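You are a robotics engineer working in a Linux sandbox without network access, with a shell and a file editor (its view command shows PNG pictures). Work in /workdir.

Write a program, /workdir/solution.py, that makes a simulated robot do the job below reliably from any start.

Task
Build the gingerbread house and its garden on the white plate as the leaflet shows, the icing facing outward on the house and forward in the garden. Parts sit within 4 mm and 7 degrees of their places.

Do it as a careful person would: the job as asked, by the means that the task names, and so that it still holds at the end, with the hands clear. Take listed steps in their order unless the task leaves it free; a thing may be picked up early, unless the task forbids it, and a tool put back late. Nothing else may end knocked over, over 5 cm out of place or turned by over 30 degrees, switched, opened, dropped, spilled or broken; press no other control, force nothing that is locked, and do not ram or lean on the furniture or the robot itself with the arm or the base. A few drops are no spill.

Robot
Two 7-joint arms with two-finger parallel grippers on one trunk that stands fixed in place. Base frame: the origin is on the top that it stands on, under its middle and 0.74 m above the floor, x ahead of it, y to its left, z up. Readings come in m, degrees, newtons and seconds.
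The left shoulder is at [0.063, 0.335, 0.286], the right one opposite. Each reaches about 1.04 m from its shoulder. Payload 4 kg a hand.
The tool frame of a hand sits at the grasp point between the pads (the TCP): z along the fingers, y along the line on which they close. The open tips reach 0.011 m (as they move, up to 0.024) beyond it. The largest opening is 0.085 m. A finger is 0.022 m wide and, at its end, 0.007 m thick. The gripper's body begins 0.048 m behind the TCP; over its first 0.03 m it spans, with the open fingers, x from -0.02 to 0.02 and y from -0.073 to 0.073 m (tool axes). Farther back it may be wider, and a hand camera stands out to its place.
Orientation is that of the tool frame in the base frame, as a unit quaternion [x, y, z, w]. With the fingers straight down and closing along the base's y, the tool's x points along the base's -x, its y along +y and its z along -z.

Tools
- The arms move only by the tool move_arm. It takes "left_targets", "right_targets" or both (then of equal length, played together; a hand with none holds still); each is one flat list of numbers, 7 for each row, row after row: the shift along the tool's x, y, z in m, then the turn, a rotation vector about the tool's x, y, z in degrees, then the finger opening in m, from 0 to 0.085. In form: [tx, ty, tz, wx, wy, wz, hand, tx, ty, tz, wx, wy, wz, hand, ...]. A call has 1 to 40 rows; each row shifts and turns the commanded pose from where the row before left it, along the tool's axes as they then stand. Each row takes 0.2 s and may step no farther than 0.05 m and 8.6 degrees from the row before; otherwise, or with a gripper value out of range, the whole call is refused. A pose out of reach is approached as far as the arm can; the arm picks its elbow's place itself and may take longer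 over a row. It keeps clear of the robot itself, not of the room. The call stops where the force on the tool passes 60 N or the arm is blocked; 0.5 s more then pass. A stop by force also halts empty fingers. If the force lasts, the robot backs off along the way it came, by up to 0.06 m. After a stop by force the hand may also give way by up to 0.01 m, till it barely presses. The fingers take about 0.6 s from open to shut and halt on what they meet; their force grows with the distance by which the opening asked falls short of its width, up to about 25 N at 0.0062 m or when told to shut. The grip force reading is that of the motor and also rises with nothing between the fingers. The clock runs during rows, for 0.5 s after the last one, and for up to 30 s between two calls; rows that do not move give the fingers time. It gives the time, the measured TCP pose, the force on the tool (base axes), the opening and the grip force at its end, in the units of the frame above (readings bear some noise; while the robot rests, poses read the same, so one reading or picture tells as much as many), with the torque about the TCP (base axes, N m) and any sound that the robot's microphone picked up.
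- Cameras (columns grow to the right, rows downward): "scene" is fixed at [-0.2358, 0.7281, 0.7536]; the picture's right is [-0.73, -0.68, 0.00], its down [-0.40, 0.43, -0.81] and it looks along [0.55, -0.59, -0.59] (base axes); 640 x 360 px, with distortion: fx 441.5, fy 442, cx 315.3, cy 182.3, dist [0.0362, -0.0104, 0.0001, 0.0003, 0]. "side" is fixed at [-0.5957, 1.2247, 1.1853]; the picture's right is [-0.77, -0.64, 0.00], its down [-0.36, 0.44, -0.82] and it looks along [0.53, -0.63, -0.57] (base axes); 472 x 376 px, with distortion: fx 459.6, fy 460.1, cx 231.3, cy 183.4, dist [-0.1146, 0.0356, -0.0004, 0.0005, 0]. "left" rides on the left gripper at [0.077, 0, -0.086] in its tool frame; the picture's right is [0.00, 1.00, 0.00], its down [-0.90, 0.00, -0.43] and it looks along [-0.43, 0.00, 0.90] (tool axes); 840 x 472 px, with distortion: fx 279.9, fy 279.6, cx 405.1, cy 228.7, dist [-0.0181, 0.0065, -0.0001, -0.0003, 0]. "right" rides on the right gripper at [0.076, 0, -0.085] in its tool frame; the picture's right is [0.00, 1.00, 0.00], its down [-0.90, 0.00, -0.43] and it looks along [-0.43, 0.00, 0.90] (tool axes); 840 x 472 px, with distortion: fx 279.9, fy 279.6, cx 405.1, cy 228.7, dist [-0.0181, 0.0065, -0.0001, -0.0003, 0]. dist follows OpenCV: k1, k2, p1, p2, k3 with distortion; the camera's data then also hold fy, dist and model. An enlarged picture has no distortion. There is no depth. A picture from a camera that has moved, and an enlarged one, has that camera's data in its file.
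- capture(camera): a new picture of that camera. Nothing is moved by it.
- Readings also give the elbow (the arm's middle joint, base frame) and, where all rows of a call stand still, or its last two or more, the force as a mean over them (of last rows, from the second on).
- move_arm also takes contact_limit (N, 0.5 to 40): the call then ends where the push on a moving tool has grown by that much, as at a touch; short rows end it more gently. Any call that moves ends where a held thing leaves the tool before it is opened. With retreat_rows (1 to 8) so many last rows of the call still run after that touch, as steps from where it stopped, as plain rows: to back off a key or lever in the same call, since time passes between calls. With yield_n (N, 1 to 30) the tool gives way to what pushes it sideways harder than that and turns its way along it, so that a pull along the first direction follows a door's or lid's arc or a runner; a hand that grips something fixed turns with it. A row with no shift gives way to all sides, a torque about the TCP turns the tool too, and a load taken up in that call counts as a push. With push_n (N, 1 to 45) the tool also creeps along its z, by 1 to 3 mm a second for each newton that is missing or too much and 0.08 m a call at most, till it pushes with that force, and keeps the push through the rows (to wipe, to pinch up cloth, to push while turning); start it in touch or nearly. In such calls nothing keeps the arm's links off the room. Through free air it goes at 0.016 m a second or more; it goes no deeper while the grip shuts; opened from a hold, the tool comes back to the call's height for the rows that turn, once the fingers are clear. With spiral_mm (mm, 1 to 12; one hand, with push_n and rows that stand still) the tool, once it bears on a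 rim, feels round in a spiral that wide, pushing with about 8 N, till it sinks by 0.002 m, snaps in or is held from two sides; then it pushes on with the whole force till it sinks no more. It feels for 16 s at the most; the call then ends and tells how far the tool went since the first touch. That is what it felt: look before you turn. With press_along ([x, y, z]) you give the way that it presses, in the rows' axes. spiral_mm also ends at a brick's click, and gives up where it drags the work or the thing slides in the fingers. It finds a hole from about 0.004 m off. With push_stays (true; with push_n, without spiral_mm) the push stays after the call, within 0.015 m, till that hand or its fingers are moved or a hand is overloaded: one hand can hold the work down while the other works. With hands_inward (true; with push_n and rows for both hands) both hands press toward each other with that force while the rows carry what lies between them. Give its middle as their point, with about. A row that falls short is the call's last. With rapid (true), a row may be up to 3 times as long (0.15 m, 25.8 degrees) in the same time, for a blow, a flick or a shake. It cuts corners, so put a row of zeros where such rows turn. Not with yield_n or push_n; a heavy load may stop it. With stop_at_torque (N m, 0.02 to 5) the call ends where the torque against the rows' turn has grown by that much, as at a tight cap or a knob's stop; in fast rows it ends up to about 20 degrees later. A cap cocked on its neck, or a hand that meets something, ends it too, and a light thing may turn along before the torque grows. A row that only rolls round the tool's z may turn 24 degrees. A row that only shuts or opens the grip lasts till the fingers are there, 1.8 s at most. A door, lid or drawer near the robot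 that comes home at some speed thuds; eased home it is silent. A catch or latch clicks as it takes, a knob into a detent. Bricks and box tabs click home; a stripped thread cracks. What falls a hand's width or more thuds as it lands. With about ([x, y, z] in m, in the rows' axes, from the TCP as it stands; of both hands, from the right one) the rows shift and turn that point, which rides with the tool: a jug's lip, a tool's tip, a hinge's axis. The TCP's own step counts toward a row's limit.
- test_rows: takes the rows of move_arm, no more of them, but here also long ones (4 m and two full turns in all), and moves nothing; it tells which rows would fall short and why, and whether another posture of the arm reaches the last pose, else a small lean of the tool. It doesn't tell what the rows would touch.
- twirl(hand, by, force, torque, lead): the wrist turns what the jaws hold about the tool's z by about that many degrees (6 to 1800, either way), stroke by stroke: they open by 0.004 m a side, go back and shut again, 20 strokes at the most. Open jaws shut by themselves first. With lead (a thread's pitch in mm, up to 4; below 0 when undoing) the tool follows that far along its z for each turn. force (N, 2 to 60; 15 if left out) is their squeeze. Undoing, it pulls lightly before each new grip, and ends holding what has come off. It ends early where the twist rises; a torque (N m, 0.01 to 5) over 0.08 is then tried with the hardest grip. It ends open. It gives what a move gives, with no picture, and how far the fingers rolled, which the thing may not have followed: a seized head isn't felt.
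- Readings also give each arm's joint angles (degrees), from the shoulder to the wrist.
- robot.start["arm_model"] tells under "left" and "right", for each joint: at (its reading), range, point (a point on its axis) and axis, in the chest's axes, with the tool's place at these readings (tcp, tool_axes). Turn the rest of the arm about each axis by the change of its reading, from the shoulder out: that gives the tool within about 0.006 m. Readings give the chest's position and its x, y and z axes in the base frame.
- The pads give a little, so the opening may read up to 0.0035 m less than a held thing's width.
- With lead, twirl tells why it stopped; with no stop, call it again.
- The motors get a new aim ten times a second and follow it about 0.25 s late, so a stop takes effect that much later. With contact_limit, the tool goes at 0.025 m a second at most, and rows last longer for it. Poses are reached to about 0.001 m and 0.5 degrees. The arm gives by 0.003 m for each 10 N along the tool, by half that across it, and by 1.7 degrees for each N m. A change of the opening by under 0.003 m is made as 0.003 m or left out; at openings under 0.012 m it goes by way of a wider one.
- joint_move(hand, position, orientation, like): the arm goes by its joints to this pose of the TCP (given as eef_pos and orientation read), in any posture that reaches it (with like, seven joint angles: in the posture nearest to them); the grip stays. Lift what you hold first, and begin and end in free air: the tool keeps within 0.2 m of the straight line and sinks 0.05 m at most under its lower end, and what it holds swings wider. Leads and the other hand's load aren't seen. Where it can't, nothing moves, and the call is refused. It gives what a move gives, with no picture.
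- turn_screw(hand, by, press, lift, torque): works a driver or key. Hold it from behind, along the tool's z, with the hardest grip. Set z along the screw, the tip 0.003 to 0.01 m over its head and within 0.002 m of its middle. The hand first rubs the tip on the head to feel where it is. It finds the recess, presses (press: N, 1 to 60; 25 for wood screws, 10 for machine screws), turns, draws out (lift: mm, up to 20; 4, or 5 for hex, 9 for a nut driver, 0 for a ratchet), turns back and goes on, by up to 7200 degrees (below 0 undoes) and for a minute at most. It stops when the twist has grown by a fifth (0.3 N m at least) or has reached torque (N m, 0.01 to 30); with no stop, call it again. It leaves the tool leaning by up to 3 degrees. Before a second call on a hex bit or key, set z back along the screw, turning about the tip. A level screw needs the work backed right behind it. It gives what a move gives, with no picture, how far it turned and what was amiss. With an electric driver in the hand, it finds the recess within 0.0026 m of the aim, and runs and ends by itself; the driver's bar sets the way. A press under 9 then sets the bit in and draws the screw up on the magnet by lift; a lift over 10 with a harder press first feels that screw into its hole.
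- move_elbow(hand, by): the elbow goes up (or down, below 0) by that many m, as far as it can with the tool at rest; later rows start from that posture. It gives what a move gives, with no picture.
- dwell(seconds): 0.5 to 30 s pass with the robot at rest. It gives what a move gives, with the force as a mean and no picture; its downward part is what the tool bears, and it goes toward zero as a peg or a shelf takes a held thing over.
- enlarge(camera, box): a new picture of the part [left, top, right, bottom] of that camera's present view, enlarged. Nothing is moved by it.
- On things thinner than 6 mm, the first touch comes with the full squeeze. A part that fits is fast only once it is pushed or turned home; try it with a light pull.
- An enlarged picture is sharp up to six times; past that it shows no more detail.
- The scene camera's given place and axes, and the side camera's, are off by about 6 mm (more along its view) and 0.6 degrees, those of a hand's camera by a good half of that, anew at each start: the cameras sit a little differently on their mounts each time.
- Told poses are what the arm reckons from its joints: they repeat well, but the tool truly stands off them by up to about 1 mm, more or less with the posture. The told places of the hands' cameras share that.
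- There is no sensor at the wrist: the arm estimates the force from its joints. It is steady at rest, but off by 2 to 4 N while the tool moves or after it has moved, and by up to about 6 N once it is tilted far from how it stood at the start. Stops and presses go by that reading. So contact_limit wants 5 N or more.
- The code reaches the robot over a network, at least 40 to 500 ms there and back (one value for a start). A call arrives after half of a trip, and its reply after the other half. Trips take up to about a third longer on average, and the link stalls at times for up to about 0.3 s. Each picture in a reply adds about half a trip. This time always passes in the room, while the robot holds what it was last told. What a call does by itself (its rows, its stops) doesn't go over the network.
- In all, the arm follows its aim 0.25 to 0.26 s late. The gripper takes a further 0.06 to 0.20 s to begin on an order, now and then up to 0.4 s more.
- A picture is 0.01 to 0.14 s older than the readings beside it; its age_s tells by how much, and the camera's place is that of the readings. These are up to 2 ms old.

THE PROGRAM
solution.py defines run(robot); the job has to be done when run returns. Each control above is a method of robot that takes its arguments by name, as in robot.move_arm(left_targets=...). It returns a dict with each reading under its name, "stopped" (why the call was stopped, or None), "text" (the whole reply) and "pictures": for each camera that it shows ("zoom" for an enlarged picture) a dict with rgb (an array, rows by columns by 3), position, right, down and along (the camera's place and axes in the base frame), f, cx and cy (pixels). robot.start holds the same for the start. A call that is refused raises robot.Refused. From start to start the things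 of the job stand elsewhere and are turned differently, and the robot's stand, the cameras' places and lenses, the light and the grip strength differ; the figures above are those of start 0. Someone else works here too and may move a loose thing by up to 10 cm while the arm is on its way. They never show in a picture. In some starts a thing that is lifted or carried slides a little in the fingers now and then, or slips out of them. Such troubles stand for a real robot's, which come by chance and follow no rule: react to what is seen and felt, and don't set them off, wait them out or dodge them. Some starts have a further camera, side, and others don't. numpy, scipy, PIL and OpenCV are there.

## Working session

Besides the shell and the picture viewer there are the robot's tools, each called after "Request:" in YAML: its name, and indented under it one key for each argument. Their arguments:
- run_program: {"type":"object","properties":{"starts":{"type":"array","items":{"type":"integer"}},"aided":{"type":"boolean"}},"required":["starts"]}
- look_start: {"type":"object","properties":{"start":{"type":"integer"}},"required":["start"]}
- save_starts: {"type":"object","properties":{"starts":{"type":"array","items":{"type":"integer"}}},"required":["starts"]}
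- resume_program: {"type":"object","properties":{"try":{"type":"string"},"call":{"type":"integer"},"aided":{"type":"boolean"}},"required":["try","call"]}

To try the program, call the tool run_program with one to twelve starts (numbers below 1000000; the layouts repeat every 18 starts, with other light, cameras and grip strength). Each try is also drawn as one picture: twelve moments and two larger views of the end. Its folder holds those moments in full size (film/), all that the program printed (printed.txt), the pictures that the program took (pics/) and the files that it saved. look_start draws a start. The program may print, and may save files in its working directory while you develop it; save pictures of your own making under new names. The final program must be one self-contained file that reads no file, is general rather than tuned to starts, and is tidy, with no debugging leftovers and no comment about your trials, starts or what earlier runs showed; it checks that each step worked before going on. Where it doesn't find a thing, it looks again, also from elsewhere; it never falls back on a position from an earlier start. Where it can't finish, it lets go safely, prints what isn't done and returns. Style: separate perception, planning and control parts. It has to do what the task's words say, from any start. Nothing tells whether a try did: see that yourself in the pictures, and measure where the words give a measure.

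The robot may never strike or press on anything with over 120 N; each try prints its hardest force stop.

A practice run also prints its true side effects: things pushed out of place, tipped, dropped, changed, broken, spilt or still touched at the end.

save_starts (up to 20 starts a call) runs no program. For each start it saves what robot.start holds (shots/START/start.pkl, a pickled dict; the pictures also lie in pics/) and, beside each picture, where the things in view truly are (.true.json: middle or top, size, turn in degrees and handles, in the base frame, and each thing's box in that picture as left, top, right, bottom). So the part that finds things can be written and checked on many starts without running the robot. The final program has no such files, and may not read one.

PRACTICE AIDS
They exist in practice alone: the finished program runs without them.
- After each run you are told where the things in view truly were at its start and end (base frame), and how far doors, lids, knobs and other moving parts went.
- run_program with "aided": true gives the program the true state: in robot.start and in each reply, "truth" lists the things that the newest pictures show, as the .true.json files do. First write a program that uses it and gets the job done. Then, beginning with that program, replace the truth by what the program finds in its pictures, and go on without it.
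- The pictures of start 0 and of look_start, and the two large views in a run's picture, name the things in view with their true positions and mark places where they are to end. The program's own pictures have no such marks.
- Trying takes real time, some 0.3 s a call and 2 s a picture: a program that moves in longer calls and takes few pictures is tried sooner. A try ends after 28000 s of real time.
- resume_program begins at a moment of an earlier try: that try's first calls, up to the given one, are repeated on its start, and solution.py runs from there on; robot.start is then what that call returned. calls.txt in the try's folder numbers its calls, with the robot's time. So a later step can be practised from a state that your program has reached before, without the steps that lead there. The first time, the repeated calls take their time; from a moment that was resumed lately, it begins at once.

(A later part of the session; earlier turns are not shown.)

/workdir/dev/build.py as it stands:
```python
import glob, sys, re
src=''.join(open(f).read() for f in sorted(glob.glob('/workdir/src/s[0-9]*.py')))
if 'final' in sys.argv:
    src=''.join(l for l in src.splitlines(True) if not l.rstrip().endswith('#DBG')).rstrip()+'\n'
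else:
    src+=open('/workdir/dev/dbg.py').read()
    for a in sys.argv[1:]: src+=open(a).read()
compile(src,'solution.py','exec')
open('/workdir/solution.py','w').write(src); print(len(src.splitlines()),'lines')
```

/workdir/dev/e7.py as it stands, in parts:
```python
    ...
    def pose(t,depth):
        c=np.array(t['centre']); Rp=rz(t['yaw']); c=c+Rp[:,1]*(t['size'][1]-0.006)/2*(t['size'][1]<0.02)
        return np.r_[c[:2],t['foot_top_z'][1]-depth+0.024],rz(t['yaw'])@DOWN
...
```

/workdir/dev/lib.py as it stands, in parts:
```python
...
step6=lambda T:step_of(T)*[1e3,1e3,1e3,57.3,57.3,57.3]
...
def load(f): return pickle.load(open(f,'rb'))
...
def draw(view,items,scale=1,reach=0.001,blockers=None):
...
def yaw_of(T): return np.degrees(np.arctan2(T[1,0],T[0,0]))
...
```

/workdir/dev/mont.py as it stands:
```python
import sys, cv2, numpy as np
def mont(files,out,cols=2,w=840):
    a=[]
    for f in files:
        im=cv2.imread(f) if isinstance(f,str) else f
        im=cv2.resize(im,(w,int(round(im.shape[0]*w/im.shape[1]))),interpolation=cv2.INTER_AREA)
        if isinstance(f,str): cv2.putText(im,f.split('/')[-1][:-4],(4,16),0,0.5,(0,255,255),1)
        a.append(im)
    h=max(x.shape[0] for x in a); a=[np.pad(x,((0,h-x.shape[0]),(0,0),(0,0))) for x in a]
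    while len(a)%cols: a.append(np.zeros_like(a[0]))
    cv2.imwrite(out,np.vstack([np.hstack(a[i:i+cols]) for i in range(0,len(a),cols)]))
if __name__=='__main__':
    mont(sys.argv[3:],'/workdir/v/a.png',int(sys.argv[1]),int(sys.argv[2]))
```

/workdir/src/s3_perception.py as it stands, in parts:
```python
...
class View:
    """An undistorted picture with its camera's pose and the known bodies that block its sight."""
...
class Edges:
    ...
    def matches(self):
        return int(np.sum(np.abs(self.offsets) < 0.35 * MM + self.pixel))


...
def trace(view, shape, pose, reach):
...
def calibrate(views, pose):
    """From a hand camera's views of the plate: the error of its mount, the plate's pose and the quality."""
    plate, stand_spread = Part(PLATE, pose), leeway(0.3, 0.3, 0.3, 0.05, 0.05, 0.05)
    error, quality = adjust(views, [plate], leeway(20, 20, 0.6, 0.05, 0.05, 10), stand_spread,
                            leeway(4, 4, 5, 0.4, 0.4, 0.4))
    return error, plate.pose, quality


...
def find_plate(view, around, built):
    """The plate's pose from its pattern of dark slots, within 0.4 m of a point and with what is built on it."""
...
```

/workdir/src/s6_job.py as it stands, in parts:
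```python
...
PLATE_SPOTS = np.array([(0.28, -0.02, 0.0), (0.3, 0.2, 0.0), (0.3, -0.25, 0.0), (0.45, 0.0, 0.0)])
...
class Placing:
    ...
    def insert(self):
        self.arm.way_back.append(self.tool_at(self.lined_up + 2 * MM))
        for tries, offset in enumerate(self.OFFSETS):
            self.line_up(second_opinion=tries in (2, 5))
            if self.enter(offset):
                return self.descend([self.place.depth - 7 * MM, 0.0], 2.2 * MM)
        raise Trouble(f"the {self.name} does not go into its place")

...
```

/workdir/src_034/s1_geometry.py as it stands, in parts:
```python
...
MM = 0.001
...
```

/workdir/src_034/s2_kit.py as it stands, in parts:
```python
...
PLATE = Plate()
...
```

```bash
cd /workdir && cp -r src src_036 && python3 dev/build.py final && python3 -c "import solution" && awk 'length>120' solution.py | wc -l; grep -nE "DBG|\blog\(|keep\(|open\(|pickle|truth|_D\b|start [0-9]|trial|practice" solution.py; (python3 -m pyflakes solution.py 2>/dev/null || true); head -50 solution.py; tail -28 solution.py; md5sum solution.py
```

```text
2080 lines
0
478:    red, green, blue = np.moveaxis(np.log(np.maximum(smooth - 0.6 * np.percentile(smooth, 0.3), 0) + 6), 2, 0)
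486:        "tone": np.log(cv2.GaussianBlur(rgb, (0, 0), 1.5) + 10),
659:    above = cv2.GaussianBlur(np.log(np.nan_to_num(above, nan=np.nanmedian(above)) + 20), (0, 0), 0.8)
"""Builds the gingerbread house and its garden on the white plate, as the leaflet shows.

One arm carries each part while the other watches it from the side. The part is measured against
the plate in both hand cameras, lowered into its place by feel, released and then checked.

Sections: geometry, the kit, perception, planning, control, the job.
Lengths are in metres, poses are 4 x 4 matrices and angles are in degrees unless noted.
"""
import copy
import itertools
from collections import Counter
from dataclasses import dataclass, field

import cv2
import numpy as np
from scipy.spatial import cKDTree
from scipy.spatial.transform import Rotation

MM = 0.001
UP = np.array([0.0, 0.0, 1.0])
NO_BALLS = np.zeros((0, 4))


# ==================================================================================================
# Geometry
# ==================================================================================================

def make_pose(rotation, position):
    pose = np.eye(4)
    pose[:3, :3] = rotation
    pose[:3, 3] = position
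    return pose


def shift(x=0.0, y=0.0, z=0.0):
    return make_pose(np.eye(3), (x, y, z))


def turn(axis, degrees):
    return make_pose(Rotation.from_euler(axis, degrees, degrees=True).as_matrix(), 0.0)


def shifted(poses, offsets):
    """One pose or a stack of poses, shifted along the base's axes."""
    poses = np.array(poses)
    poses[..., :3, 3] += offsets
    return poses


def nudge(step):
        """Puts back what is still held and takes the hands away."""
        self.crew.retreat()
        if self.transfer and self.transfer.arm.held:
            self.lay_down(self.transfer.part.pose)
            self.crew.retreat()

    def undone(self):
        return [place.shape.name for place in ALL_PLACES if place not in self.world.built or place in self.amiss]


def run(robot):
    job = Job(robot)
    setbacks = Counter()
    while max(setbacks.values(), default=0) < 7 and setbacks.total() < 25:
        try:
            job.carry_on()
            break
        except (Trouble, robot.Refused) as trouble:
            print("Setback:", trouble)
            setbacks[len(job.world.built)] += 1
            job.note_setback()
    for _ in range(3):
        try:
            job.wind_up()
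            break
        except (Trouble, robot.Refused) as trouble:
            print("Setback while winding up:", trouble)
    print("Not done: " + ", ".join(job.undone()) if job.undone() else "The house and its garden are built.")
a86ac11cca37e18a1ba14920d68a2881  solution.py
```

Request:
run_program:
  starts: [137,138,139,140,141,142,143,144,145,146,147,148]

```text
start 137: the program ran to its end; ended at 1392 s after 788 calls; force stops 0; side effects: none; picture: runs/036_start137/film.png
truly, at the start (base frame, m): building plate middle [0.211, -0.05, 0.008], turned 102.0 degrees; door gable middle [0.318, 0.334, 0.063], turned -90.0 degrees; window gable middle [0.393, 0.334, 0.063], turned -90.0 degrees; side wall biscuit middle [0.249, 0.334, 0.037], turned -90.0 degrees; side wall biscuit middle [0.184, 0.334, 0.037], turned -90.0 degrees; biscuit tree middle [0.381, -0.274, 0.043], turned -90.0 degrees; biscuit tree middle [0.38, -0.359, 0.043], turned -90.0 degrees; gingerbread man middle [0.38, -0.444, 0.04], turned -90.0 degrees; biscuit fence middle [0.202, -0.278, 0.026], turned -90.0 degrees; biscuit fence middle [0.287, -0.278, 0.026], turned -90.0 degrees; roof biscuit middle [0.361, 0.199, 0.016], turned -90.0 degrees; roof biscuit middle [0.217, 0.199, 0.016], turned -90.0 degrees; candy stick middle [0.246, -0.453, 0.021], turned -90.0 degrees; red lollipop middle [0.341, -0.355, 0.014], turned 138.0 degrees; yellow lollipop middle [0.211, -0.378, 0.042], turned -90.0 degrees; yellow t-shirt middle [0.539, -0.02, 0.04], its own corners (two of the hem, then the upper outer ends) [[0.458, -0.015, 0.007], [0.534, 0.003, 0.006], [0.555, -0.118, 0.006], [0.478, 0.053, 0.008]], the middle of its top edge [0.631, -0.073, 0.007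], 17% lying open
truly, at the end (base frame, m): building plate middle [0.211, -0.05, 0.008], turned 102.0 degrees; door gable middle [0.23, -0.046, 0.063], turned 102.0 degrees; window gable middle [0.137, -0.066, 0.063], turned -78.0 degrees; side wall biscuit middle [0.174, -0.011, 0.037], turned -168.0 degrees; side wall biscuit middle [0.193, -0.101, 0.037], turned 12.0 degrees; biscuit tree middle [0.184, -0.154, 0.043], turned 102.0 degrees; biscuit tree middle [0.143, 0.033, 0.043], turned 102.0 degrees; gingerbread man middle [0.289, -0.033, 0.04], turned 103.0 degrees; biscuit fence middle [0.272, 0.038, 0.026], turned 102.0 degrees; biscuit fence middle [0.303, -0.105, 0.026], turned 103.0 degrees; roof biscuit middle [0.191, -0.093, 0.099], turned 102.0 degrees; roof biscuit middle [0.175, -0.019, 0.099], turned -78.0 degrees; candy stick middle [0.184, -0.056, 0.126], turned -78.0 degrees; red lollipop middle [0.251, -0.141, 0.042], turned 120.0 degrees; yellow lollipop middle [0.21, 0.05, 0.042], turned -103.0 degrees; leaflet middle [0.54, 0.36, 0.133], turned -90.0 degrees
The house and its garden are built.

start 138: the program ran to its end; ended at 1350 s after 762 calls; force stops 0; side effects: none; picture: runs/036_start138/film.png
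truly, at the start (base frame, m): building plate middle [0.324, -0.04, 0.008], turned -98.0 degrees; door gable middle [0.368, 0.334, 0.063], turned -90.0 degrees; window gable middle [0.443, 0.334, 0.063], turned -90.0 degrees; side wall biscuit middle [0.299, 0.334, 0.037], turned -90.0 degrees; side wall biscuit middle [0.234, 0.334, 0.037], turned -90.0 degrees; biscuit tree middle [0.41, -0.264, 0.043], turned -87.0 degrees; biscuit tree middle [0.414, -0.349, 0.043], turned -87.0 degrees; gingerbread man middle [0.418, -0.434, 0.04], turned -87.0 degrees; biscuit fence middle [0.232, -0.277, 0.026], turned -87.0 degrees; biscuit fence middle [0.316, -0.273, 0.026], turned -87.0 degrees; roof biscuit middle [0.411, 0.199, 0.016], turned -90.0 degrees; roof biscuit middle [0.267, 0.199, 0.016], turned -90.0 degrees; candy stick middle [0.284, -0.45, 0.021], turned -87.0 degrees; red lollipop middle [0.368, -0.377, 0.014], turned 72.0 degrees; yellow lollipop middle [0.246, -0.376, 0.042], turned -87.0 degrees; yellow t-shirt middle [0.589, -0.02, 0.04], its own corners (two of the hem, then the upper outer ends) [[0.508, -0.015, 0.007], [0.584, 0.003, 0.006], [0.605, -0.118, 0.006], [0.528, 0.053, 0.008]], the middle of its top edge [0.681, -0.073, 0.007], 17% lying open
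truly, at the end (base frame, m): building plate middle [0.324, -0.04, 0.008], turned -98.0 degrees; door gable middle [0.305, -0.037, 0.063], turned -98.0 degrees; window gable middle [0.399, -0.051, 0.063], turned 82.0 degrees; side wall biscuit middle [0.359, 0.002, 0.037], turned 172.0 degrees; side wall biscuit middle [0.345, -0.09, 0.037], turned -8.0 degrees; biscuit tree middle [0.358, -0.141, 0.043], turned -98.0 degrees; biscuit tree middle [0.386, 0.048, 0.043], turned -98.0 degrees; gingerbread man middle [0.246, -0.028, 0.04], turned -98.0 degrees; biscuit fence middle [0.237, -0.101, 0.026], turned -98.0 degrees; biscuit fence middle [0.258, 0.044, 0.026], turned -98.0 degrees; roof biscuit middle [0.346, -0.082, 0.099], turned 81.0 degrees; roof biscuit middle [0.358, -0.006, 0.099], turned -99.0 degrees; candy stick middle [0.352, -0.044, 0.126], turned -99.0 degrees; red lollipop middle [0.319, 0.06, 0.042], turned -11.0 degrees; yellow lollipop middle [0.29, -0.134, 0.042], turned 110.0 degrees
The house and its garden are built.

start 139: the program ran to its end; ended at 1541 s after 859 calls; force stops 0; side effects: none; picture: runs/036_start139/film.png
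truly, at the start (base frame, m): building plate middle [0.271, -0.058, 0.008], turned 2.0 degrees; door gable middle [0.318, 0.334, 0.063], turned -90.0 degrees; window gable middle [0.393, 0.334, 0.063], turned -90.0 degrees; side wall biscuit middle [0.249, 0.334, 0.037], turned -90.0 degrees; side wall biscuit middle [0.184, 0.334, 0.037], turned -90.0 degrees; biscuit tree middle [0.382, -0.277, 0.043], turned -95.0 degrees; biscuit tree middle [0.375, -0.361, 0.043], turned -95.0 degrees; gingerbread man middle [0.367, -0.446, 0.04], turned -95.0 degrees; biscuit fence middle [0.204, -0.265, 0.026], turned -95.0 degrees; biscuit fence middle [0.288, -0.273, 0.026], turned -95.0 degrees; roof biscuit middle [0.361, 0.199, 0.016], turned -90.0 degrees; roof biscuit middle [0.217, 0.199, 0.016], turned -90.0 degrees; candy stick middle [0.233, -0.444, 0.021], turned -95.0 degrees; red lollipop middle [0.316, -0.345, 0.013], turned -119.0 degrees; yellow lollipop middle [0.205, -0.366, 0.042], turned -95.0 degrees; yellow t-shirt middle [0.539, -0.02, 0.04], its own corners (two of the hem, then the upper outer ends) [[0.458, -0.015, 0.007], [0.534, 0.003, 0.006], [0.555, -0.118, 0.006], [0.478, 0.053, 0.008]], the middle of its top edge [0.631, -0.073, 0.007], 17% lying open
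truly, at the end (base frame, m): building plate middle [0.271, -0.058, 0.008], turned 2.0 degrees; door gable middle [0.272, -0.078, 0.063], turned 2.0 degrees; window gable middle [0.268, 0.017, 0.063], turned -178.0 degrees; side wall biscuit middle [0.316, -0.028, 0.037], turned 92.0 degrees; side wall biscuit middle [0.223, -0.032, 0.037], turned -88.0 degrees; biscuit tree middle [0.173, -0.014, 0.043], turned 2.0 degrees; biscuit tree middle [0.364, -0.006, 0.043], turned 2.0 degrees; gingerbread man middle [0.274, -0.138, 0.04], turned 2.0 degrees; biscuit fence middle [0.2, -0.139, 0.026], turned 2.0 degrees; biscuit fence middle [0.346, -0.134, 0.026], turned 2.0 degrees; roof biscuit middle [0.308, -0.029, 0.099], turned -178.0 degrees; roof biscuit middle [0.232, -0.031, 0.099], turned 2.0 degrees; candy stick middle [0.27, -0.03, 0.126], turned 2.0 degrees; red lollipop middle [0.173, -0.082, 0.042], turned 134.0 degrees; yellow lollipop middle [0.372, -0.075, 0.042], turned -123.0 degrees; leaflet middle [0.552, 0.358, 0.133], turned -91.0 degrees
The house and its garden are built.

start 140: the program ran to its end; ended at 1427 s after 786 calls; force stops 0; side effects: none; picture: runs/036_start140/film.png
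truly, at the start (base frame, m): building plate middle [0.249, -0.051, 0.008], turned -90.0 degrees; door gable middle [0.368, 0.334, 0.063], turned -90.0 degrees; window gable middle [0.443, 0.334, 0.063], turned -90.0 degrees; side wall biscuit middle [0.299, 0.334, 0.037], turned -90.0 degrees; side wall biscuit middle [0.234, 0.334, 0.037], turned -90.0 degrees; biscuit tree middle [0.385, -0.26, 0.043], turned -90.0 degrees; biscuit tree middle [0.385, -0.345, 0.043], turned -90.0 degrees; gingerbread man middle [0.386, -0.43, 0.04], turned -90.0 degrees; biscuit fence middle [0.206, -0.266, 0.026], turned -90.0 degrees; biscuit fence middle [0.291, -0.265, 0.026], turned -90.0 degrees; roof biscuit middle [0.411, 0.199, 0.016], turned -90.0 degrees; roof biscuit middle [0.267, 0.199, 0.016], turned -90.0 degrees; candy stick middle [0.252, -0.44, 0.021], turned -90.0 degrees; red lollipop middle [0.351, -0.316, 0.013], turned -136.0 degrees; yellow lollipop middle [0.217, -0.366, 0.042], turned -90.0 degrees; yellow t-shirt middle [0.589, -0.02, 0.04], its own corners (two of the hem, then the upper outer ends) [[0.508, -0.015, 0.007], [0.584, 0.003, 0.006], [0.605, -0.118, 0.006], [0.528, 0.053, 0.008]], the middle of its top edge [0.681, -0.073, 0.007], 17% lying open
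truly, at the end (base frame, m): building plate middle [0.249, -0.051, 0.008], turned -90.0 degrees; door gable middle [0.229, -0.051, 0.063], turned -90.0 degrees; window gable middle [0.325, -0.051, 0.063], turned 90.0 degrees; side wall biscuit middle [0.278, -0.005, 0.037], turned 180.0 degrees; side wall biscuit middle [0.277, -0.098, 0.037], turned 0.0 degrees; biscuit tree middle [0.298, -0.148, 0.043], turned -90.0 degrees; biscuit tree middle [0.298, 0.045, 0.043], turned -90.0 degrees; gingerbread man middle [0.17, -0.051, 0.04], turned -90.0 degrees; biscuit fence middle [0.171, -0.124, 0.026], turned -90.0 degrees; biscuit fence middle [0.171, 0.021, 0.026], turned -90.0 degrees; roof biscuit middle [0.277, -0.089, 0.099], turned 90.0 degrees; roof biscuit middle [0.277, -0.013, 0.099], turned -90.0 degrees; candy stick middle [0.277, -0.051, 0.126], turned -90.0 degrees; red lollipop middle [0.23, 0.049, 0.042], turned 48.0 degrees; yellow lollipop middle [0.227, -0.148, 0.042], turned 160.0 degrees; leaflet middle [0.59, 0.36, 0.133], turned -90.0 degrees
The house and its garden are built.

start 141: the program ran to its end; ended at 326 s after 122 calls; force stops 0; side effects: none; picture: runs/036_start141/film.png
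truly, at the start (base frame, m): building plate middle [0.278, -0.076, 0.008], turned 12.0 degrees; door gable middle [0.368, 0.284, 0.063], turned -90.0 degrees; window gable middle [0.443, 0.284, 0.063], turned -90.0 degrees; side wall biscuit middle [0.299, 0.284, 0.037], turned -90.0 degrees; side wall biscuit middle [0.234, 0.284, 0.037], turned -90.0 degrees; biscuit tree middle [0.428, -0.313, 0.043], turned -88.0 degrees; biscuit tree middle [0.431, -0.398, 0.043], turned -88.0 degrees; gingerbread man middle [0.433, -0.483, 0.04], turned -88.0 degrees; biscuit fence middle [0.249, -0.324, 0.026], turned -88.0 degrees; biscuit fence middle [0.334, -0.321, 0.026], turned -88.0 degrees; roof biscuit middle [0.411, 0.149, 0.016], turned -90.0 degrees; roof biscuit middle [0.267, 0.149, 0.016], turned -90.0 degrees; candy stick middle [0.3, -0.497, 0.021], turned -88.0 degrees; red lollipop middle [0.388, -0.429, 0.014], turned 60.0 degrees; yellow lollipop middle [0.263, -0.424, 0.042], turned -88.0 degrees; yellow t-shirt middle [0.589, -0.07, 0.04], its own corners (two of the hem, then the upper outer ends) [[0.508, -0.065, 0.007], [0.584, -0.047, 0.006], [0.605, -0.168, 0.006], [0.528, 0.003, 0.008]], the middle of its top edge [0.681, -0.123, 0.007], 17% lying open
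truly, at the end (base frame, m): building plate middle [0.278, -0.076, 0.008], turned 12.0 degrees; door gable middle [0.368, 0.284, 0.063], turned -90.0 degrees; window gable middle [0.443, 0.284, 0.063], turned -90.0 degrees; side wall biscuit middle [0.299, 0.284, 0.037], turned -90.0 degrees; side wall biscuit middle [0.234, 0.284, 0.037], turned -90.0 degrees; biscuit tree middle [0.428, -0.313, 0.043], turned -88.0 degrees; biscuit tree middle [0.431, -0.398, 0.043], turned -88.0 degrees; gingerbread man middle [0.433, -0.483, 0.04], turned -88.0 degrees; biscuit fence middle [0.249, -0.324, 0.026], turned -88.0 degrees; biscuit fence middle [0.334, -0.321, 0.026], turned -88.0 degrees; roof biscuit middle [0.411, 0.149, 0.016], turned -90.0 degrees; roof biscuit middle [0.267, 0.149, 0.016], turned -90.0 degrees; candy stick middle [0.3, -0.497, 0.021], turned -88.0 degrees; red lollipop middle [0.388, -0.429, 0.014], turned 60.0 degrees; yellow lollipop middle [0.263, -0.424, 0.042], turned -88.0 degrees; blue biscuit tray middle [0.337, -0.401, 0.01], turned -88.0 degrees
Setback: the plate could not be measured
Setback: the plate could not be measured
Setback: the plate could not be measured
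Setback: the plate could not be measured
Setback: the plate could not be measured
Setback: the plate could not be measured
Setback: the plate could not be measured
Not done: window gable, side wall, side wall, door gable, roof, roof, candy stick, tree, tree, yellow lollipop, red lollipop, fence, fence, gingerbread man

start 142: the program ran to its end; ended at 1537 s after 772 calls; force stops 0; side effects: none; picture: runs/036_start142/film.png
truly, at the start (base frame, m): building plate middle [0.266, 0.011, 0.008], turned -68.0 degrees; door gable middle [0.368, 0.384, 0.063], turned -90.0 degrees; window gable middle [0.443, 0.384, 0.063], turned -90.0 degrees; side wall biscuit middle [0.299, 0.384, 0.037], turned -90.0 degrees; side wall biscuit middle [0.234, 0.384, 0.037], turned -90.0 degrees; biscuit tree middle [0.399, -0.239, 0.043], turned -96.0 degrees; biscuit tree middle [0.391, -0.323, 0.043], turned -96.0 degrees; gingerbread man middle [0.382, -0.408, 0.04], turned -96.0 degrees; biscuit fence middle [0.221, -0.225, 0.026], turned -96.0 degrees; biscuit fence middle [0.306, -0.234, 0.026], turned -96.0 degrees; roof biscuit middle [0.411, 0.249, 0.016], turned -90.0 degrees; roof biscuit middle [0.267, 0.249, 0.016], turned -90.0 degrees; candy stick middle [0.248, -0.404, 0.021], turned -96.0 degrees; red lollipop middle [0.278, -0.371, 0.014], turned -91.0 degrees; yellow lollipop middle [0.221, -0.326, 0.042], turned -96.0 degrees; yellow t-shirt middle [0.589, 0.03, 0.04], its own corners (two of the hem, then the upper outer ends) [[0.508, 0.035, 0.007], [0.584, 0.053, 0.006], [0.605, -0.068, 0.006], [0.528, 0.103, 0.008]], the middle of its top edge [0.681, -0.023, 0.007], 17% lying open
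truly, at the end (base frame, m): building plate middle [0.266, 0.012, 0.008], turned -68.0 degrees; door gable middle [0.248, 0.004, 0.063], turned -68.0 degrees; window gable middle [0.336, 0.04, 0.063], turned 112.0 degrees; side wall biscuit middle [0.309, -0.021, 0.037], turned 22.0 degrees; side wall biscuit middle [0.275, 0.066, 0.037], turned -158.0 degrees; biscuit tree middle [0.347, -0.06, 0.043], turned -68.0 degrees; biscuit tree middle [0.275, 0.119, 0.043], turned -68.0 degrees; gingerbread man middle [0.192, -0.018, 0.04], turned -67.0 degrees; biscuit fence middle [0.221, -0.086, 0.026], turned -69.0 degrees; biscuit fence middle [0.167, 0.05, 0.026], turned -68.0 degrees; roof biscuit middle [0.306, -0.014, 0.099], turned 112.0 degrees; roof biscuit middle [0.277, 0.057, 0.099], turned -68.0 degrees; candy stick middle [0.292, 0.022, 0.126], turned -68.0 degrees; red lollipop middle [0.21, 0.098, 0.042], turned 145.0 degrees; yellow lollipop middle [0.284, -0.087, 0.042], turned -61.0 degrees; leaflet middle [0.601, 0.411, 0.133], turned -91.0 degrees
The house and its garden are built.

start 143: the program ran to its end; ended at 1420 s after 775 calls; force stops 0; side effects: none; picture: runs/036_start143/film.png
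truly, at the start (base frame, m): building plate middle [0.268, 0.017, 0.008], turned -23.0 degrees; door gable middle [0.368, 0.384, 0.063], turned -90.0 degrees; window gable middle [0.443, 0.384, 0.063], turned -90.0 degrees; side wall biscuit middle [0.299, 0.384, 0.037], turned -90.0 degrees; side wall biscuit middle [0.234, 0.384, 0.037], turned -90.0 degrees; biscuit tree middle [0.421, -0.221, 0.043], turned -93.0 degrees; biscuit tree middle [0.417, -0.306, 0.043], turned -93.0 degrees; gingerbread man middle [0.413, -0.391, 0.04], turned -93.0 degrees; biscuit fence middle [0.243, -0.218, 0.026], turned -93.0 degrees; biscuit fence middle [0.328, -0.222, 0.026], turned -93.0 degrees; roof biscuit middle [0.411, 0.249, 0.016], turned -90.0 degrees; roof biscuit middle [0.267, 0.249, 0.016], turned -90.0 degrees; candy stick middle [0.279, -0.395, 0.021], turned -93.0 degrees; red lollipop middle [0.3, -0.329, 0.014], turned -40.0 degrees; yellow lollipop middle [0.248, -0.318, 0.042], turned -93.0 degrees; yellow t-shirt middle [0.589, 0.03, 0.04], its own corners (two of the hem, then the upper outer ends) [[0.508, 0.035, 0.007], [0.584, 0.053, 0.006], [0.605, -0.068, 0.006], [0.528, 0.103, 0.008]], the middle of its top edge [0.681, -0.023, 0.007], 17% lying open
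truly, at the end (base frame, m): building plate middle [0.268, 0.017, 0.008], turned -23.0 degrees; door gable middle [0.26, -0.001, 0.063], turned -23.0 degrees; window gable middle [0.298, 0.086, 0.063], turned 157.0 degrees; side wall biscuit middle [0.322, 0.025, 0.037], turned 67.0 degrees; side wall biscuit middle [0.237, 0.061, 0.037], turned -113.0 degrees; biscuit tree middle [0.375, 0.024, 0.043], turned -24.0 degrees; biscuit tree middle [0.199, 0.1, 0.043], turned -24.0 degrees; gingerbread man middle [0.236, -0.056, 0.04], turned -24.0 degrees; biscuit fence middle [0.304, -0.083, 0.026], turned -23.0 degrees; biscuit fence middle [0.17, -0.026, 0.026], turned -23.0 degrees; roof biscuit middle [0.244, 0.058, 0.099], turned -24.0 degrees; roof biscuit middle [0.314, 0.028, 0.099], turned 156.0 degrees; candy stick middle [0.279, 0.043, 0.126], turned -24.0 degrees; red lollipop middle [0.17, 0.038, 0.042], turned -10.0 degrees; yellow lollipop middle [0.353, -0.041, 0.042], turned -11.0 degrees; leaflet middle [0.59, 0.41, 0.133], turned -90.0 degrees
The house and its garden are built.

start 144: the program ran to its end; ended at 1395 s after 757 calls; force stops 0; side effects: none; picture: runs/036_start144/film.png
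truly, at the start (base frame, m): building plate middle [0.184, -0.012, 0.008], turned -90.0 degrees; door gable middle [0.318, 0.384, 0.063], turned -90.0 degrees; window gable middle [0.393, 0.384, 0.063], turned -90.0 degrees; side wall biscuit middle [0.249, 0.384, 0.037], turned -90.0 degrees; side wall biscuit middle [0.184, 0.384, 0.037], turned -90.0 degrees; biscuit tree middle [0.373, -0.221, 0.043], turned -90.0 degrees; biscuit tree middle [0.373, -0.306, 0.043], turned -90.0 degrees; gingerbread man middle [0.374, -0.391, 0.04], turned -90.0 degrees; biscuit fence middle [0.194, -0.227, 0.026], turned -90.0 degrees; biscuit fence middle [0.279, -0.227, 0.026], turned -90.0 degrees; roof biscuit middle [0.361, 0.249, 0.016], turned -90.0 degrees; roof biscuit middle [0.217, 0.249, 0.016], turned -90.0 degrees; candy stick middle [0.24, -0.402, 0.021], turned -90.0 degrees; red lollipop middle [0.336, -0.347, 0.014], turned 131.0 degrees; yellow lollipop middle [0.205, -0.327, 0.042], turned -90.0 degrees; yellow t-shirt middle [0.539, 0.03, 0.04], its own corners (two of the hem, then the upper outer ends) [[0.458, 0.035, 0.007], [0.534, 0.053, 0.006], [0.555, -0.068, 0.006], [0.478, 0.103, 0.008]], the middle of its top edge [0.631, -0.023, 0.007], 17% lying open
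truly, at the end (base frame, m): building plate middle [0.184, -0.012, 0.008], turned -90.0 degrees; door gable middle [0.164, -0.013, 0.063], turned -90.0 degrees; window gable middle [0.26, -0.013, 0.063], turned 90.0 degrees; side wall biscuit middle [0.213, 0.034, 0.037], turned 179.0 degrees; side wall biscuit middle [0.212, -0.059, 0.037], turned 0.0 degrees; biscuit tree middle [0.233, 0.083, 0.043], turned -90.0 degrees; biscuit tree middle [0.232, -0.109, 0.043], turned -90.0 degrees; gingerbread man middle [0.105, -0.011, 0.04], turned -90.0 degrees; biscuit fence middle [0.106, -0.085, 0.026], turned -90.0 degrees; biscuit fence middle [0.107, 0.061, 0.026], turned -91.0 degrees; roof biscuit middle [0.212, -0.051, 0.099], turned 90.0 degrees; roof biscuit middle [0.213, 0.025, 0.099], turned -90.0 degrees; candy stick middle [0.214, -0.013, 0.126], turned -90.0 degrees; red lollipop middle [0.168, 0.087, 0.042], turned 170.0 degrees; yellow lollipop middle [0.164, -0.11, 0.042], turned 150.0 degrees; leaflet middle [0.54, 0.41, 0.133], turned -90.0 degrees
The house and its garden are built.

start 145: the program ran to its end; ended at 1318 s after 736 calls; force stops 0; side effects: none; picture: runs/036_start145/film.png
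truly, at the start (base frame, m): building plate middle [0.283, -0.033, 0.008], turned -180.0 degrees; door gable middle [0.368, 0.334, 0.063], turned -90.0 degrees; window gable middle [0.443, 0.334, 0.063], turned -90.0 degrees; side wall biscuit middle [0.299, 0.334, 0.037], turned -90.0 degrees; side wall biscuit middle [0.234, 0.334, 0.037], turned -90.0 degrees; biscuit tree middle [0.423, -0.257, 0.043], turned -85.0 degrees; biscuit tree middle [0.43, -0.342, 0.043], turned -85.0 degrees; gingerbread man middle [0.437, -0.427, 0.04], turned -85.0 degrees; biscuit fence middle [0.245, -0.277, 0.026], turned -85.0 degrees; biscuit fence middle [0.33, -0.27, 0.026], turned -85.0 degrees; roof biscuit middle [0.411, 0.199, 0.016], turned -90.0 degrees; roof biscuit middle [0.267, 0.199, 0.016], turned -90.0 degrees; candy stick middle [0.305, -0.448, 0.021], turned -85.0 degrees; red lollipop middle [0.314, -0.408, 0.014], turned 141.0 degrees; yellow lollipop middle [0.263, -0.376, 0.042], turned -85.0 degrees; yellow t-shirt middle [0.589, -0.02, 0.04], its own corners (two of the hem, then the upper outer ends) [[0.508, -0.015, 0.007], [0.584, 0.003, 0.006], [0.605, -0.118, 0.006], [0.528, 0.053, 0.008]], the middle of its top edge [0.681, -0.073, 0.007], 17% lying open
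truly, at the end (base frame, m): building plate middle [0.283, -0.033, 0.008], turned -180.0 degrees; door gable middle [0.283, -0.013, 0.063], turned -180.0 degrees; window gable middle [0.283, -0.108, 0.063], turned 0.0 degrees; side wall biscuit middle [0.329, -0.061, 0.037], turned 90.0 degrees; side wall biscuit middle [0.236, -0.061, 0.037], turned -90.0 degrees; biscuit tree middle [0.378, -0.081, 0.043], turned -180.0 degrees; biscuit tree middle [0.187, -0.082, 0.043], turned -180.0 degrees; gingerbread man middle [0.282, 0.046, 0.04], turned -179.0 degrees; biscuit fence middle [0.209, 0.045, 0.026], turned -180.0 degrees; biscuit fence middle [0.356, 0.045, 0.026], turned -180.0 degrees; roof biscuit middle [0.321, -0.061, 0.099], turned -180.0 degrees; roof biscuit middle [0.245, -0.061, 0.099], turned 0.0 degrees; candy stick middle [0.283, -0.061, 0.126], turned 0.0 degrees; red lollipop middle [0.382, -0.015, 0.042], turned -116.0 degrees; yellow lollipop middle [0.184, -0.013, 0.042], turned 38.0 degrees; leaflet middle [0.59, 0.36, 0.133], turned -90.0 degrees
The house and its garden are built.

start 146: the program ran to its end; ended at 1323 s after 762 calls; force stops 0; side effects: none; picture: runs/036_start146/film.png
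truly, at the start (base frame, m): building plate middle [0.262, -0.007, 0.008], turned -86.0 degrees; door gable middle [0.368, 0.384, 0.063], turned -90.0 degrees; window gable middle [0.443, 0.384, 0.063], turned -90.0 degrees; side wall biscuit middle [0.299, 0.384, 0.037], turned -90.0 degrees; side wall biscuit middle [0.234, 0.384, 0.037], turned -90.0 degrees; biscuit tree middle [0.407, -0.244, 0.043], turned -98.0 degrees; biscuit tree middle [0.395, -0.329, 0.043], turned -98.0 degrees; gingerbread man middle [0.382, -0.413, 0.04], turned -98.0 degrees; biscuit fence middle [0.23, -0.223, 0.026], turned -98.0 degrees; biscuit fence middle [0.314, -0.236, 0.026], turned -98.0 degrees; roof biscuit middle [0.411, 0.249, 0.016], turned -90.0 degrees; roof biscuit middle [0.267, 0.249, 0.016], turned -90.0 degrees; candy stick middle [0.249, -0.403, 0.021], turned -98.0 degrees; red lollipop middle [0.258, -0.36, 0.014], turned 82.0 degrees; yellow lollipop middle [0.225, -0.324, 0.042], turned -98.0 degrees; yellow t-shirt middle [0.589, 0.03, 0.04], its own corners (two of the hem, then the upper outer ends) [[0.508, 0.035, 0.007], [0.584, 0.053, 0.006], [0.605, -0.068, 0.006], [0.528, 0.103, 0.008]], the middle of its top edge [0.681, -0.023, 0.007], 17% lying open
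truly, at the end (base frame, m): building plate middle [0.262, -0.007, 0.008], turned -86.0 degrees; door gable middle [0.242, -0.008, 0.063], turned -86.0 degrees; window gable middle [0.337, -0.002, 0.063], turned 94.0 degrees; side wall biscuit middle [0.293, -0.051, 0.037], turned 4.0 degrees; side wall biscuit middle [0.287, 0.042, 0.037], turned -176.0 degrees; biscuit tree middle [0.305, 0.092, 0.043], turned -86.0 degrees; biscuit tree middle [0.317, -0.099, 0.043], turned -86.0 degrees; gingerbread man middle [0.183, -0.012, 0.04], turned -86.0 degrees; biscuit fence middle [0.189, -0.085, 0.026], turned -86.0 degrees; biscuit fence middle [0.18, 0.062, 0.026], turned -86.0 degrees; roof biscuit middle [0.292, -0.043, 0.099], turned 94.0 degrees; roof biscuit middle [0.287, 0.033, 0.099], turned -86.0 degrees; candy stick middle [0.291, -0.005, 0.126], turned -86.0 degrees; red lollipop middle [0.235, 0.09, 0.042], turned -14.0 degrees; yellow lollipop middle [0.248, -0.106, 0.042], turned -104.0 degrees; leaflet middle [0.594, 0.413, 0.133], turned -91.0 degrees
The house and its garden are built.

start 147: the program ran to its end; ended at 1798 s after 917 calls; force stops 0; side effects: none; picture: runs/036_start147/film.png
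truly, at the start (base frame, m): building plate middle [0.268, 0.02, 0.008], turned 7.0 degrees; door gable middle [0.368, 0.384, 0.063], turned -90.0 degrees; window gable middle [0.443, 0.384, 0.063], turned -90.0 degrees; side wall biscuit middle [0.299, 0.384, 0.037], turned -90.0 degrees; side wall biscuit middle [0.234, 0.384, 0.037], turned -90.0 degrees; biscuit tree middle [0.405, -0.252, 0.043], turned -98.0 degrees; biscuit tree middle [0.393, -0.336, 0.043], turned -98.0 degrees; gingerbread man middle [0.382, -0.421, 0.04], turned -98.0 degrees; biscuit fence middle [0.227, -0.233, 0.026], turned -98.0 degrees; biscuit fence middle [0.312, -0.244, 0.026], turned -98.0 degrees; roof biscuit middle [0.411, 0.249, 0.016], turned -90.0 degrees; roof biscuit middle [0.267, 0.249, 0.016], turned -90.0 degrees; candy stick middle [0.248, -0.412, 0.021], turned -98.0 degrees; red lollipop middle [0.276, -0.369, 0.014], turned -17.0 degrees; yellow lollipop middle [0.224, -0.333, 0.042], turned -98.0 degrees; yellow t-shirt middle [0.589, 0.03, 0.04], its own corners (two of the hem, then the upper outer ends) [[0.508, 0.035, 0.007], [0.584, 0.053, 0.006], [0.605, -0.068, 0.006], [0.528, 0.103, 0.008]], the middle of its top edge [0.681, -0.023, 0.007], 17% lying open
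truly, at the end (base frame, m): building plate middle [0.268, 0.02, 0.008], turned 7.0 degrees; door gable middle [0.271, 0.001, 0.063], turned 7.0 degrees; window gable middle [0.26, 0.096, 0.063], turned -173.0 degrees; side wall biscuit middle [0.311, 0.054, 0.037], turned 97.0 degrees; side wall biscuit middle [0.219, 0.043, 0.037], turned -84.0 degrees; biscuit tree middle [0.359, 0.08, 0.043], turned 6.0 degrees; biscuit tree middle [0.168, 0.058, 0.043], turned 6.0 degrees; gingerbread man middle [0.277, -0.058, 0.04], turned 6.0 degrees; biscuit fence middle [0.35, -0.049, 0.026], turned 7.0 degrees; biscuit fence middle [0.205, -0.066, 0.026], turned 7.0 degrees; roof biscuit middle [0.303, 0.053, 0.099], turned -173.0 degrees; roof biscuit middle [0.228, 0.044, 0.099], turned -173.0 degrees; candy stick middle [0.266, 0.049, 0.126], turned 7.0 degrees; red lollipop middle [0.172, -0.013, 0.042], turned -71.0 degrees; yellow lollipop middle [0.368, 0.011, 0.042], turned -114.0 degrees; leaflet middle [0.601, 0.413, 0.133], turned -91.0 degrees
Setback: the tree slipped out of the fingers
Setback: the tree slipped out of the fingers
The house and its garden are built.

start 148: the program ran to its end; ended at 1343 s after 743 calls; force stops 0; side effects: none; picture: runs/036_start148/film.png
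truly, at the start (base frame, m): building plate middle [0.309, -0.017, 0.008], turned -87.0 degrees; door gable middle [0.368, 0.384, 0.063], turned -90.0 degrees; window gable middle [0.443, 0.384, 0.063], turned -90.0 degrees; side wall biscuit middle [0.299, 0.384, 0.037], turned -90.0 degrees; side wall biscuit middle [0.234, 0.384, 0.037], turned -90.0 degrees; biscuit tree middle [0.394, -0.231, 0.043], turned -91.0 degrees; biscuit tree middle [0.393, -0.316, 0.043], turned -91.0 degrees; gingerbread man middle [0.393, -0.401, 0.04], turned -91.0 degrees; biscuit fence middle [0.215, -0.234, 0.026], turned -91.0 degrees; biscuit fence middle [0.3, -0.235, 0.026], turned -91.0 degrees; roof biscuit middle [0.411, 0.249, 0.016], turned -90.0 degrees; roof biscuit middle [0.267, 0.249, 0.016], turned -90.0 degrees; candy stick middle [0.259, -0.409, 0.021], turned -91.0 degrees; red lollipop middle [0.331, -0.34, 0.014], turned -19.0 degrees; yellow lollipop middle [0.224, -0.334, 0.042], turned -91.0 degrees; yellow t-shirt middle [0.589, 0.03, 0.04], its own corners (two of the hem, then the upper outer ends) [[0.508, 0.035, 0.007], [0.584, 0.053, 0.006], [0.605, -0.068, 0.006], [0.528, 0.103, 0.008]], the middle of its top edge [0.681, -0.023, 0.007], 17% lying open
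truly, at the end (base frame, m): building plate middle [0.309, -0.017, 0.008], turned -87.0 degrees; door gable middle [0.289, -0.019, 0.063], turned -87.0 degrees; window gable middle [0.385, -0.014, 0.063], turned 93.0 degrees; side wall biscuit middle [0.34, -0.062, 0.037], turned 3.0 degrees; side wall biscuit middle [0.335, 0.031, 0.037], turned -178.0 degrees; biscuit tree middle [0.362, -0.111, 0.043], turned -87.0 degrees; biscuit tree middle [0.353, 0.081, 0.043], turned -87.0 degrees; gingerbread man middle [0.23, -0.022, 0.04], turned -87.0 degrees; biscuit fence middle [0.234, -0.094, 0.026], turned -87.0 degrees; biscuit fence middle [0.228, 0.052, 0.026], turned -87.0 degrees; roof biscuit middle [0.336, 0.022, 0.099], turned -87.0 degrees; roof biscuit middle [0.339, -0.054, 0.099], turned 93.0 degrees; candy stick middle [0.338, -0.016, 0.126], turned -87.0 degrees; red lollipop middle [0.285, 0.08, 0.042], turned -172.0 degrees; yellow lollipop middle [0.291, -0.117, 0.042], turned 170.0 degrees; leaflet middle [0.59, 0.41, 0.133], turned -90.0 degrees
The house and its garden are built.
```

```bash
cd /workdir; d=runs/036_start141; ls $d $d/pics | head -40; ls $d/pics | wc -l; head -30 $d/calls.txt | tr '\n' ';'; python3 dev/mont.py 3 560 $(ls $d/pics/*zoom*.png $d/pics/*zoom*.jpg 2>/dev/null | head -6)
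```

```text
runs/036_start141:
calls.txt
film
film.png
pics
printed.txt
solution.py

runs/036_start141/pics:
000_left.json
000_left.png
000_right.json
000_right.png
000_scene.json
000_scene.png
000_side.json
000_side.png
009_zoom.json
009_zoom.png
013_zoom.json
013_zoom.png
016_zoom.json
016_zoom.png
021_zoom.json
021_zoom.png
023_zoom.json
023_zoom.png
032_zoom.json
032_zoom.png
036_zoom.json
036_zoom.png
039_zoom.json
039_zoom.png
044_zoom.json
044_zoom.png
046_zoom.json
046_zoom.png
055_zoom.json
055_zoom.png
059_zoom.json
78
1 2.6 s joint_move;2 5.1 s joint_move;3 7.7 s joint_move;4 8.7 s joint_move;5 11.7 s joint_move;6 14.5 s joint_move;7 14.7 s enlarge;8 17.5 s joint_move;9 20.5 s joint_move;10 20.7 s enlarge;11 32.2 s joint_move;12 32.4 s enlarge;13 38.1 s joint_move;14 43.4 s joint_move;15 43.6 s enlarge;16 46.1 s joint_move;17 46.3 s enlarge;18 47.9 s joint_move;19 50.5 s joint_move;20 53.2 s joint_move;21 54.1 s joint_move;22 57.1 s joint_move;23 59.9 s joint_move;24 60.2 s enlarge;25 62.8 s joint_move;26 65.8 s joint_move;27 66.0 s enlarge;28 77.5 s joint_move;29 77.7 s enlarge;30 83.3 s joint_move;
```

View /workdir/v/a.png

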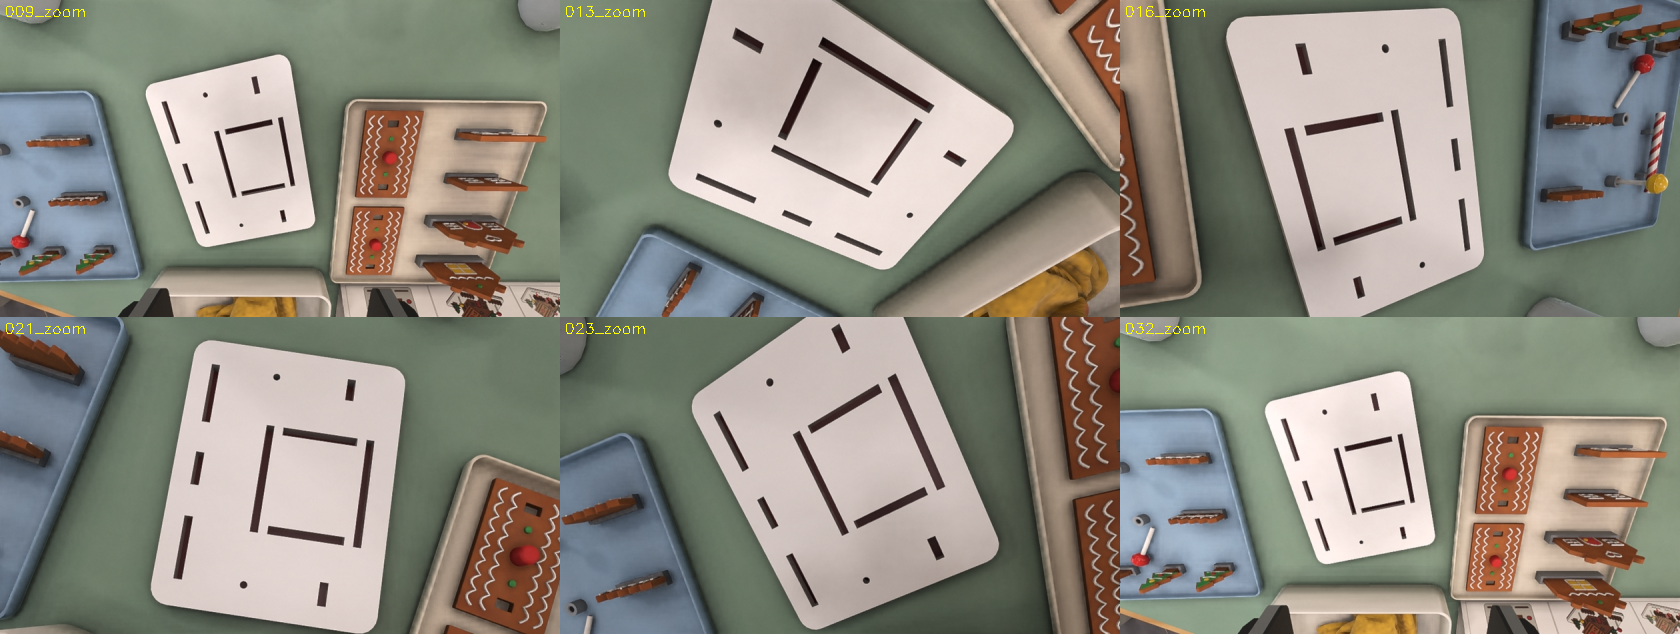

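```bash
cd /workdir && cat runs/036_start141/pics/013_zoom.json | tr -d ' \n' | cut -c1-500; echo; cat > dev/t_cal.py <<'EOF'
import sys,json; sys.path.insert(0,'/workdir/dev')
from lib import *
def pic(d,n):
    j=json.load(open(d+'/pics/%03d_zoom.json'%n)); j['rgb']=cv2.imread(d+'/pics/%03d_zoom.png'%n)[...,::-1]; return j
if __name__=='__main__':
    d='/workdir/runs/036_start141'
    v=View(pic(d,9)); f=find_plate(v,PLATE_SPOTS[0],{}); print(f.pose[:3,3]/MM,yaw_of(f.pose),f.quality)
    vs=[View(pic(d,n)) for n in (13,16,21,23)]
    for v in vs:
        g=find_plate(v,PLATE_SPOTS[0],{}); print('single',g.pose[:3,3]/MM,yaw_of(g.pose),g.quality)
    e,p,q=calibrate(vs,f.pose); print(step6(e),p[:3,3]/MM,yaw_of(p),q)
    for v in vs:
        t=trace(v,PLATE,p,0.0008); print(t.matches(),t.expected)
    mont([draw(v,[(PLATE,p)],1,0.001) for v in vs],'/workdir/v/a.png',2,760)
EOF
python3 dev/t_cal.py; grep -h "\] cal" runs/03[345]_*/log.txt | awk '{print}' | sed 's/.*cal //' | python3 -c "
import sys,re,numpy as np
R=[]
for l in sys.stdin:
    m=re.match(r'\w+ \d \[.*?\] \S+ (\S+) \[(.*)\]',l); R.append([float(m.group(1))]+list(map(float,m.group(2).split())))
R=np.array(R); np.set_printoptions(precision=2,suppress=True); print(len(R),np.sort(R[:,0])[:8],'sd',R[:,1:].std(0),'max',abs(R[:,1:]).max(0))"
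```

```text
{"position":[0.1838,0.0352,0.3078],"right":[0.7633,0.646,-0.0026],"down":[0.4799,-0.5643,0.6718],"along":[0.4325,-0.5141,-0.7408],"f":534.0,"cx":418.7,"cy":373.0,"age_s":0.071}

[283.28 -82.98  16.  ] 11.592488937790794 1.0
single [276.68 -83.94  16.  ] 11.485976605637191 1.0
single [272.03 -71.06  16.  ] 11.580078662226288 0.9588875453446191
single [284.82 -79.83  16.  ] 11.807741345717139 1.0
single [281.62 -83.22  16.  ] 11.694460172658372 1.0
[-4.81 -3.85  5.69  0.17  0.27 -0.25] [277.69 -86.64  12.35] 11.973946962030308 0.782059186189889
763 763
125 832
835 835
814 814
64 [0.98 0.98 0.98 0.98 0.98 0.98 0.98 0.99] sd [2.67 1.95 4.37 0.17 0.2  0.23] max [6.48 5.69 9.95 0.47 0.69 0.67]
```

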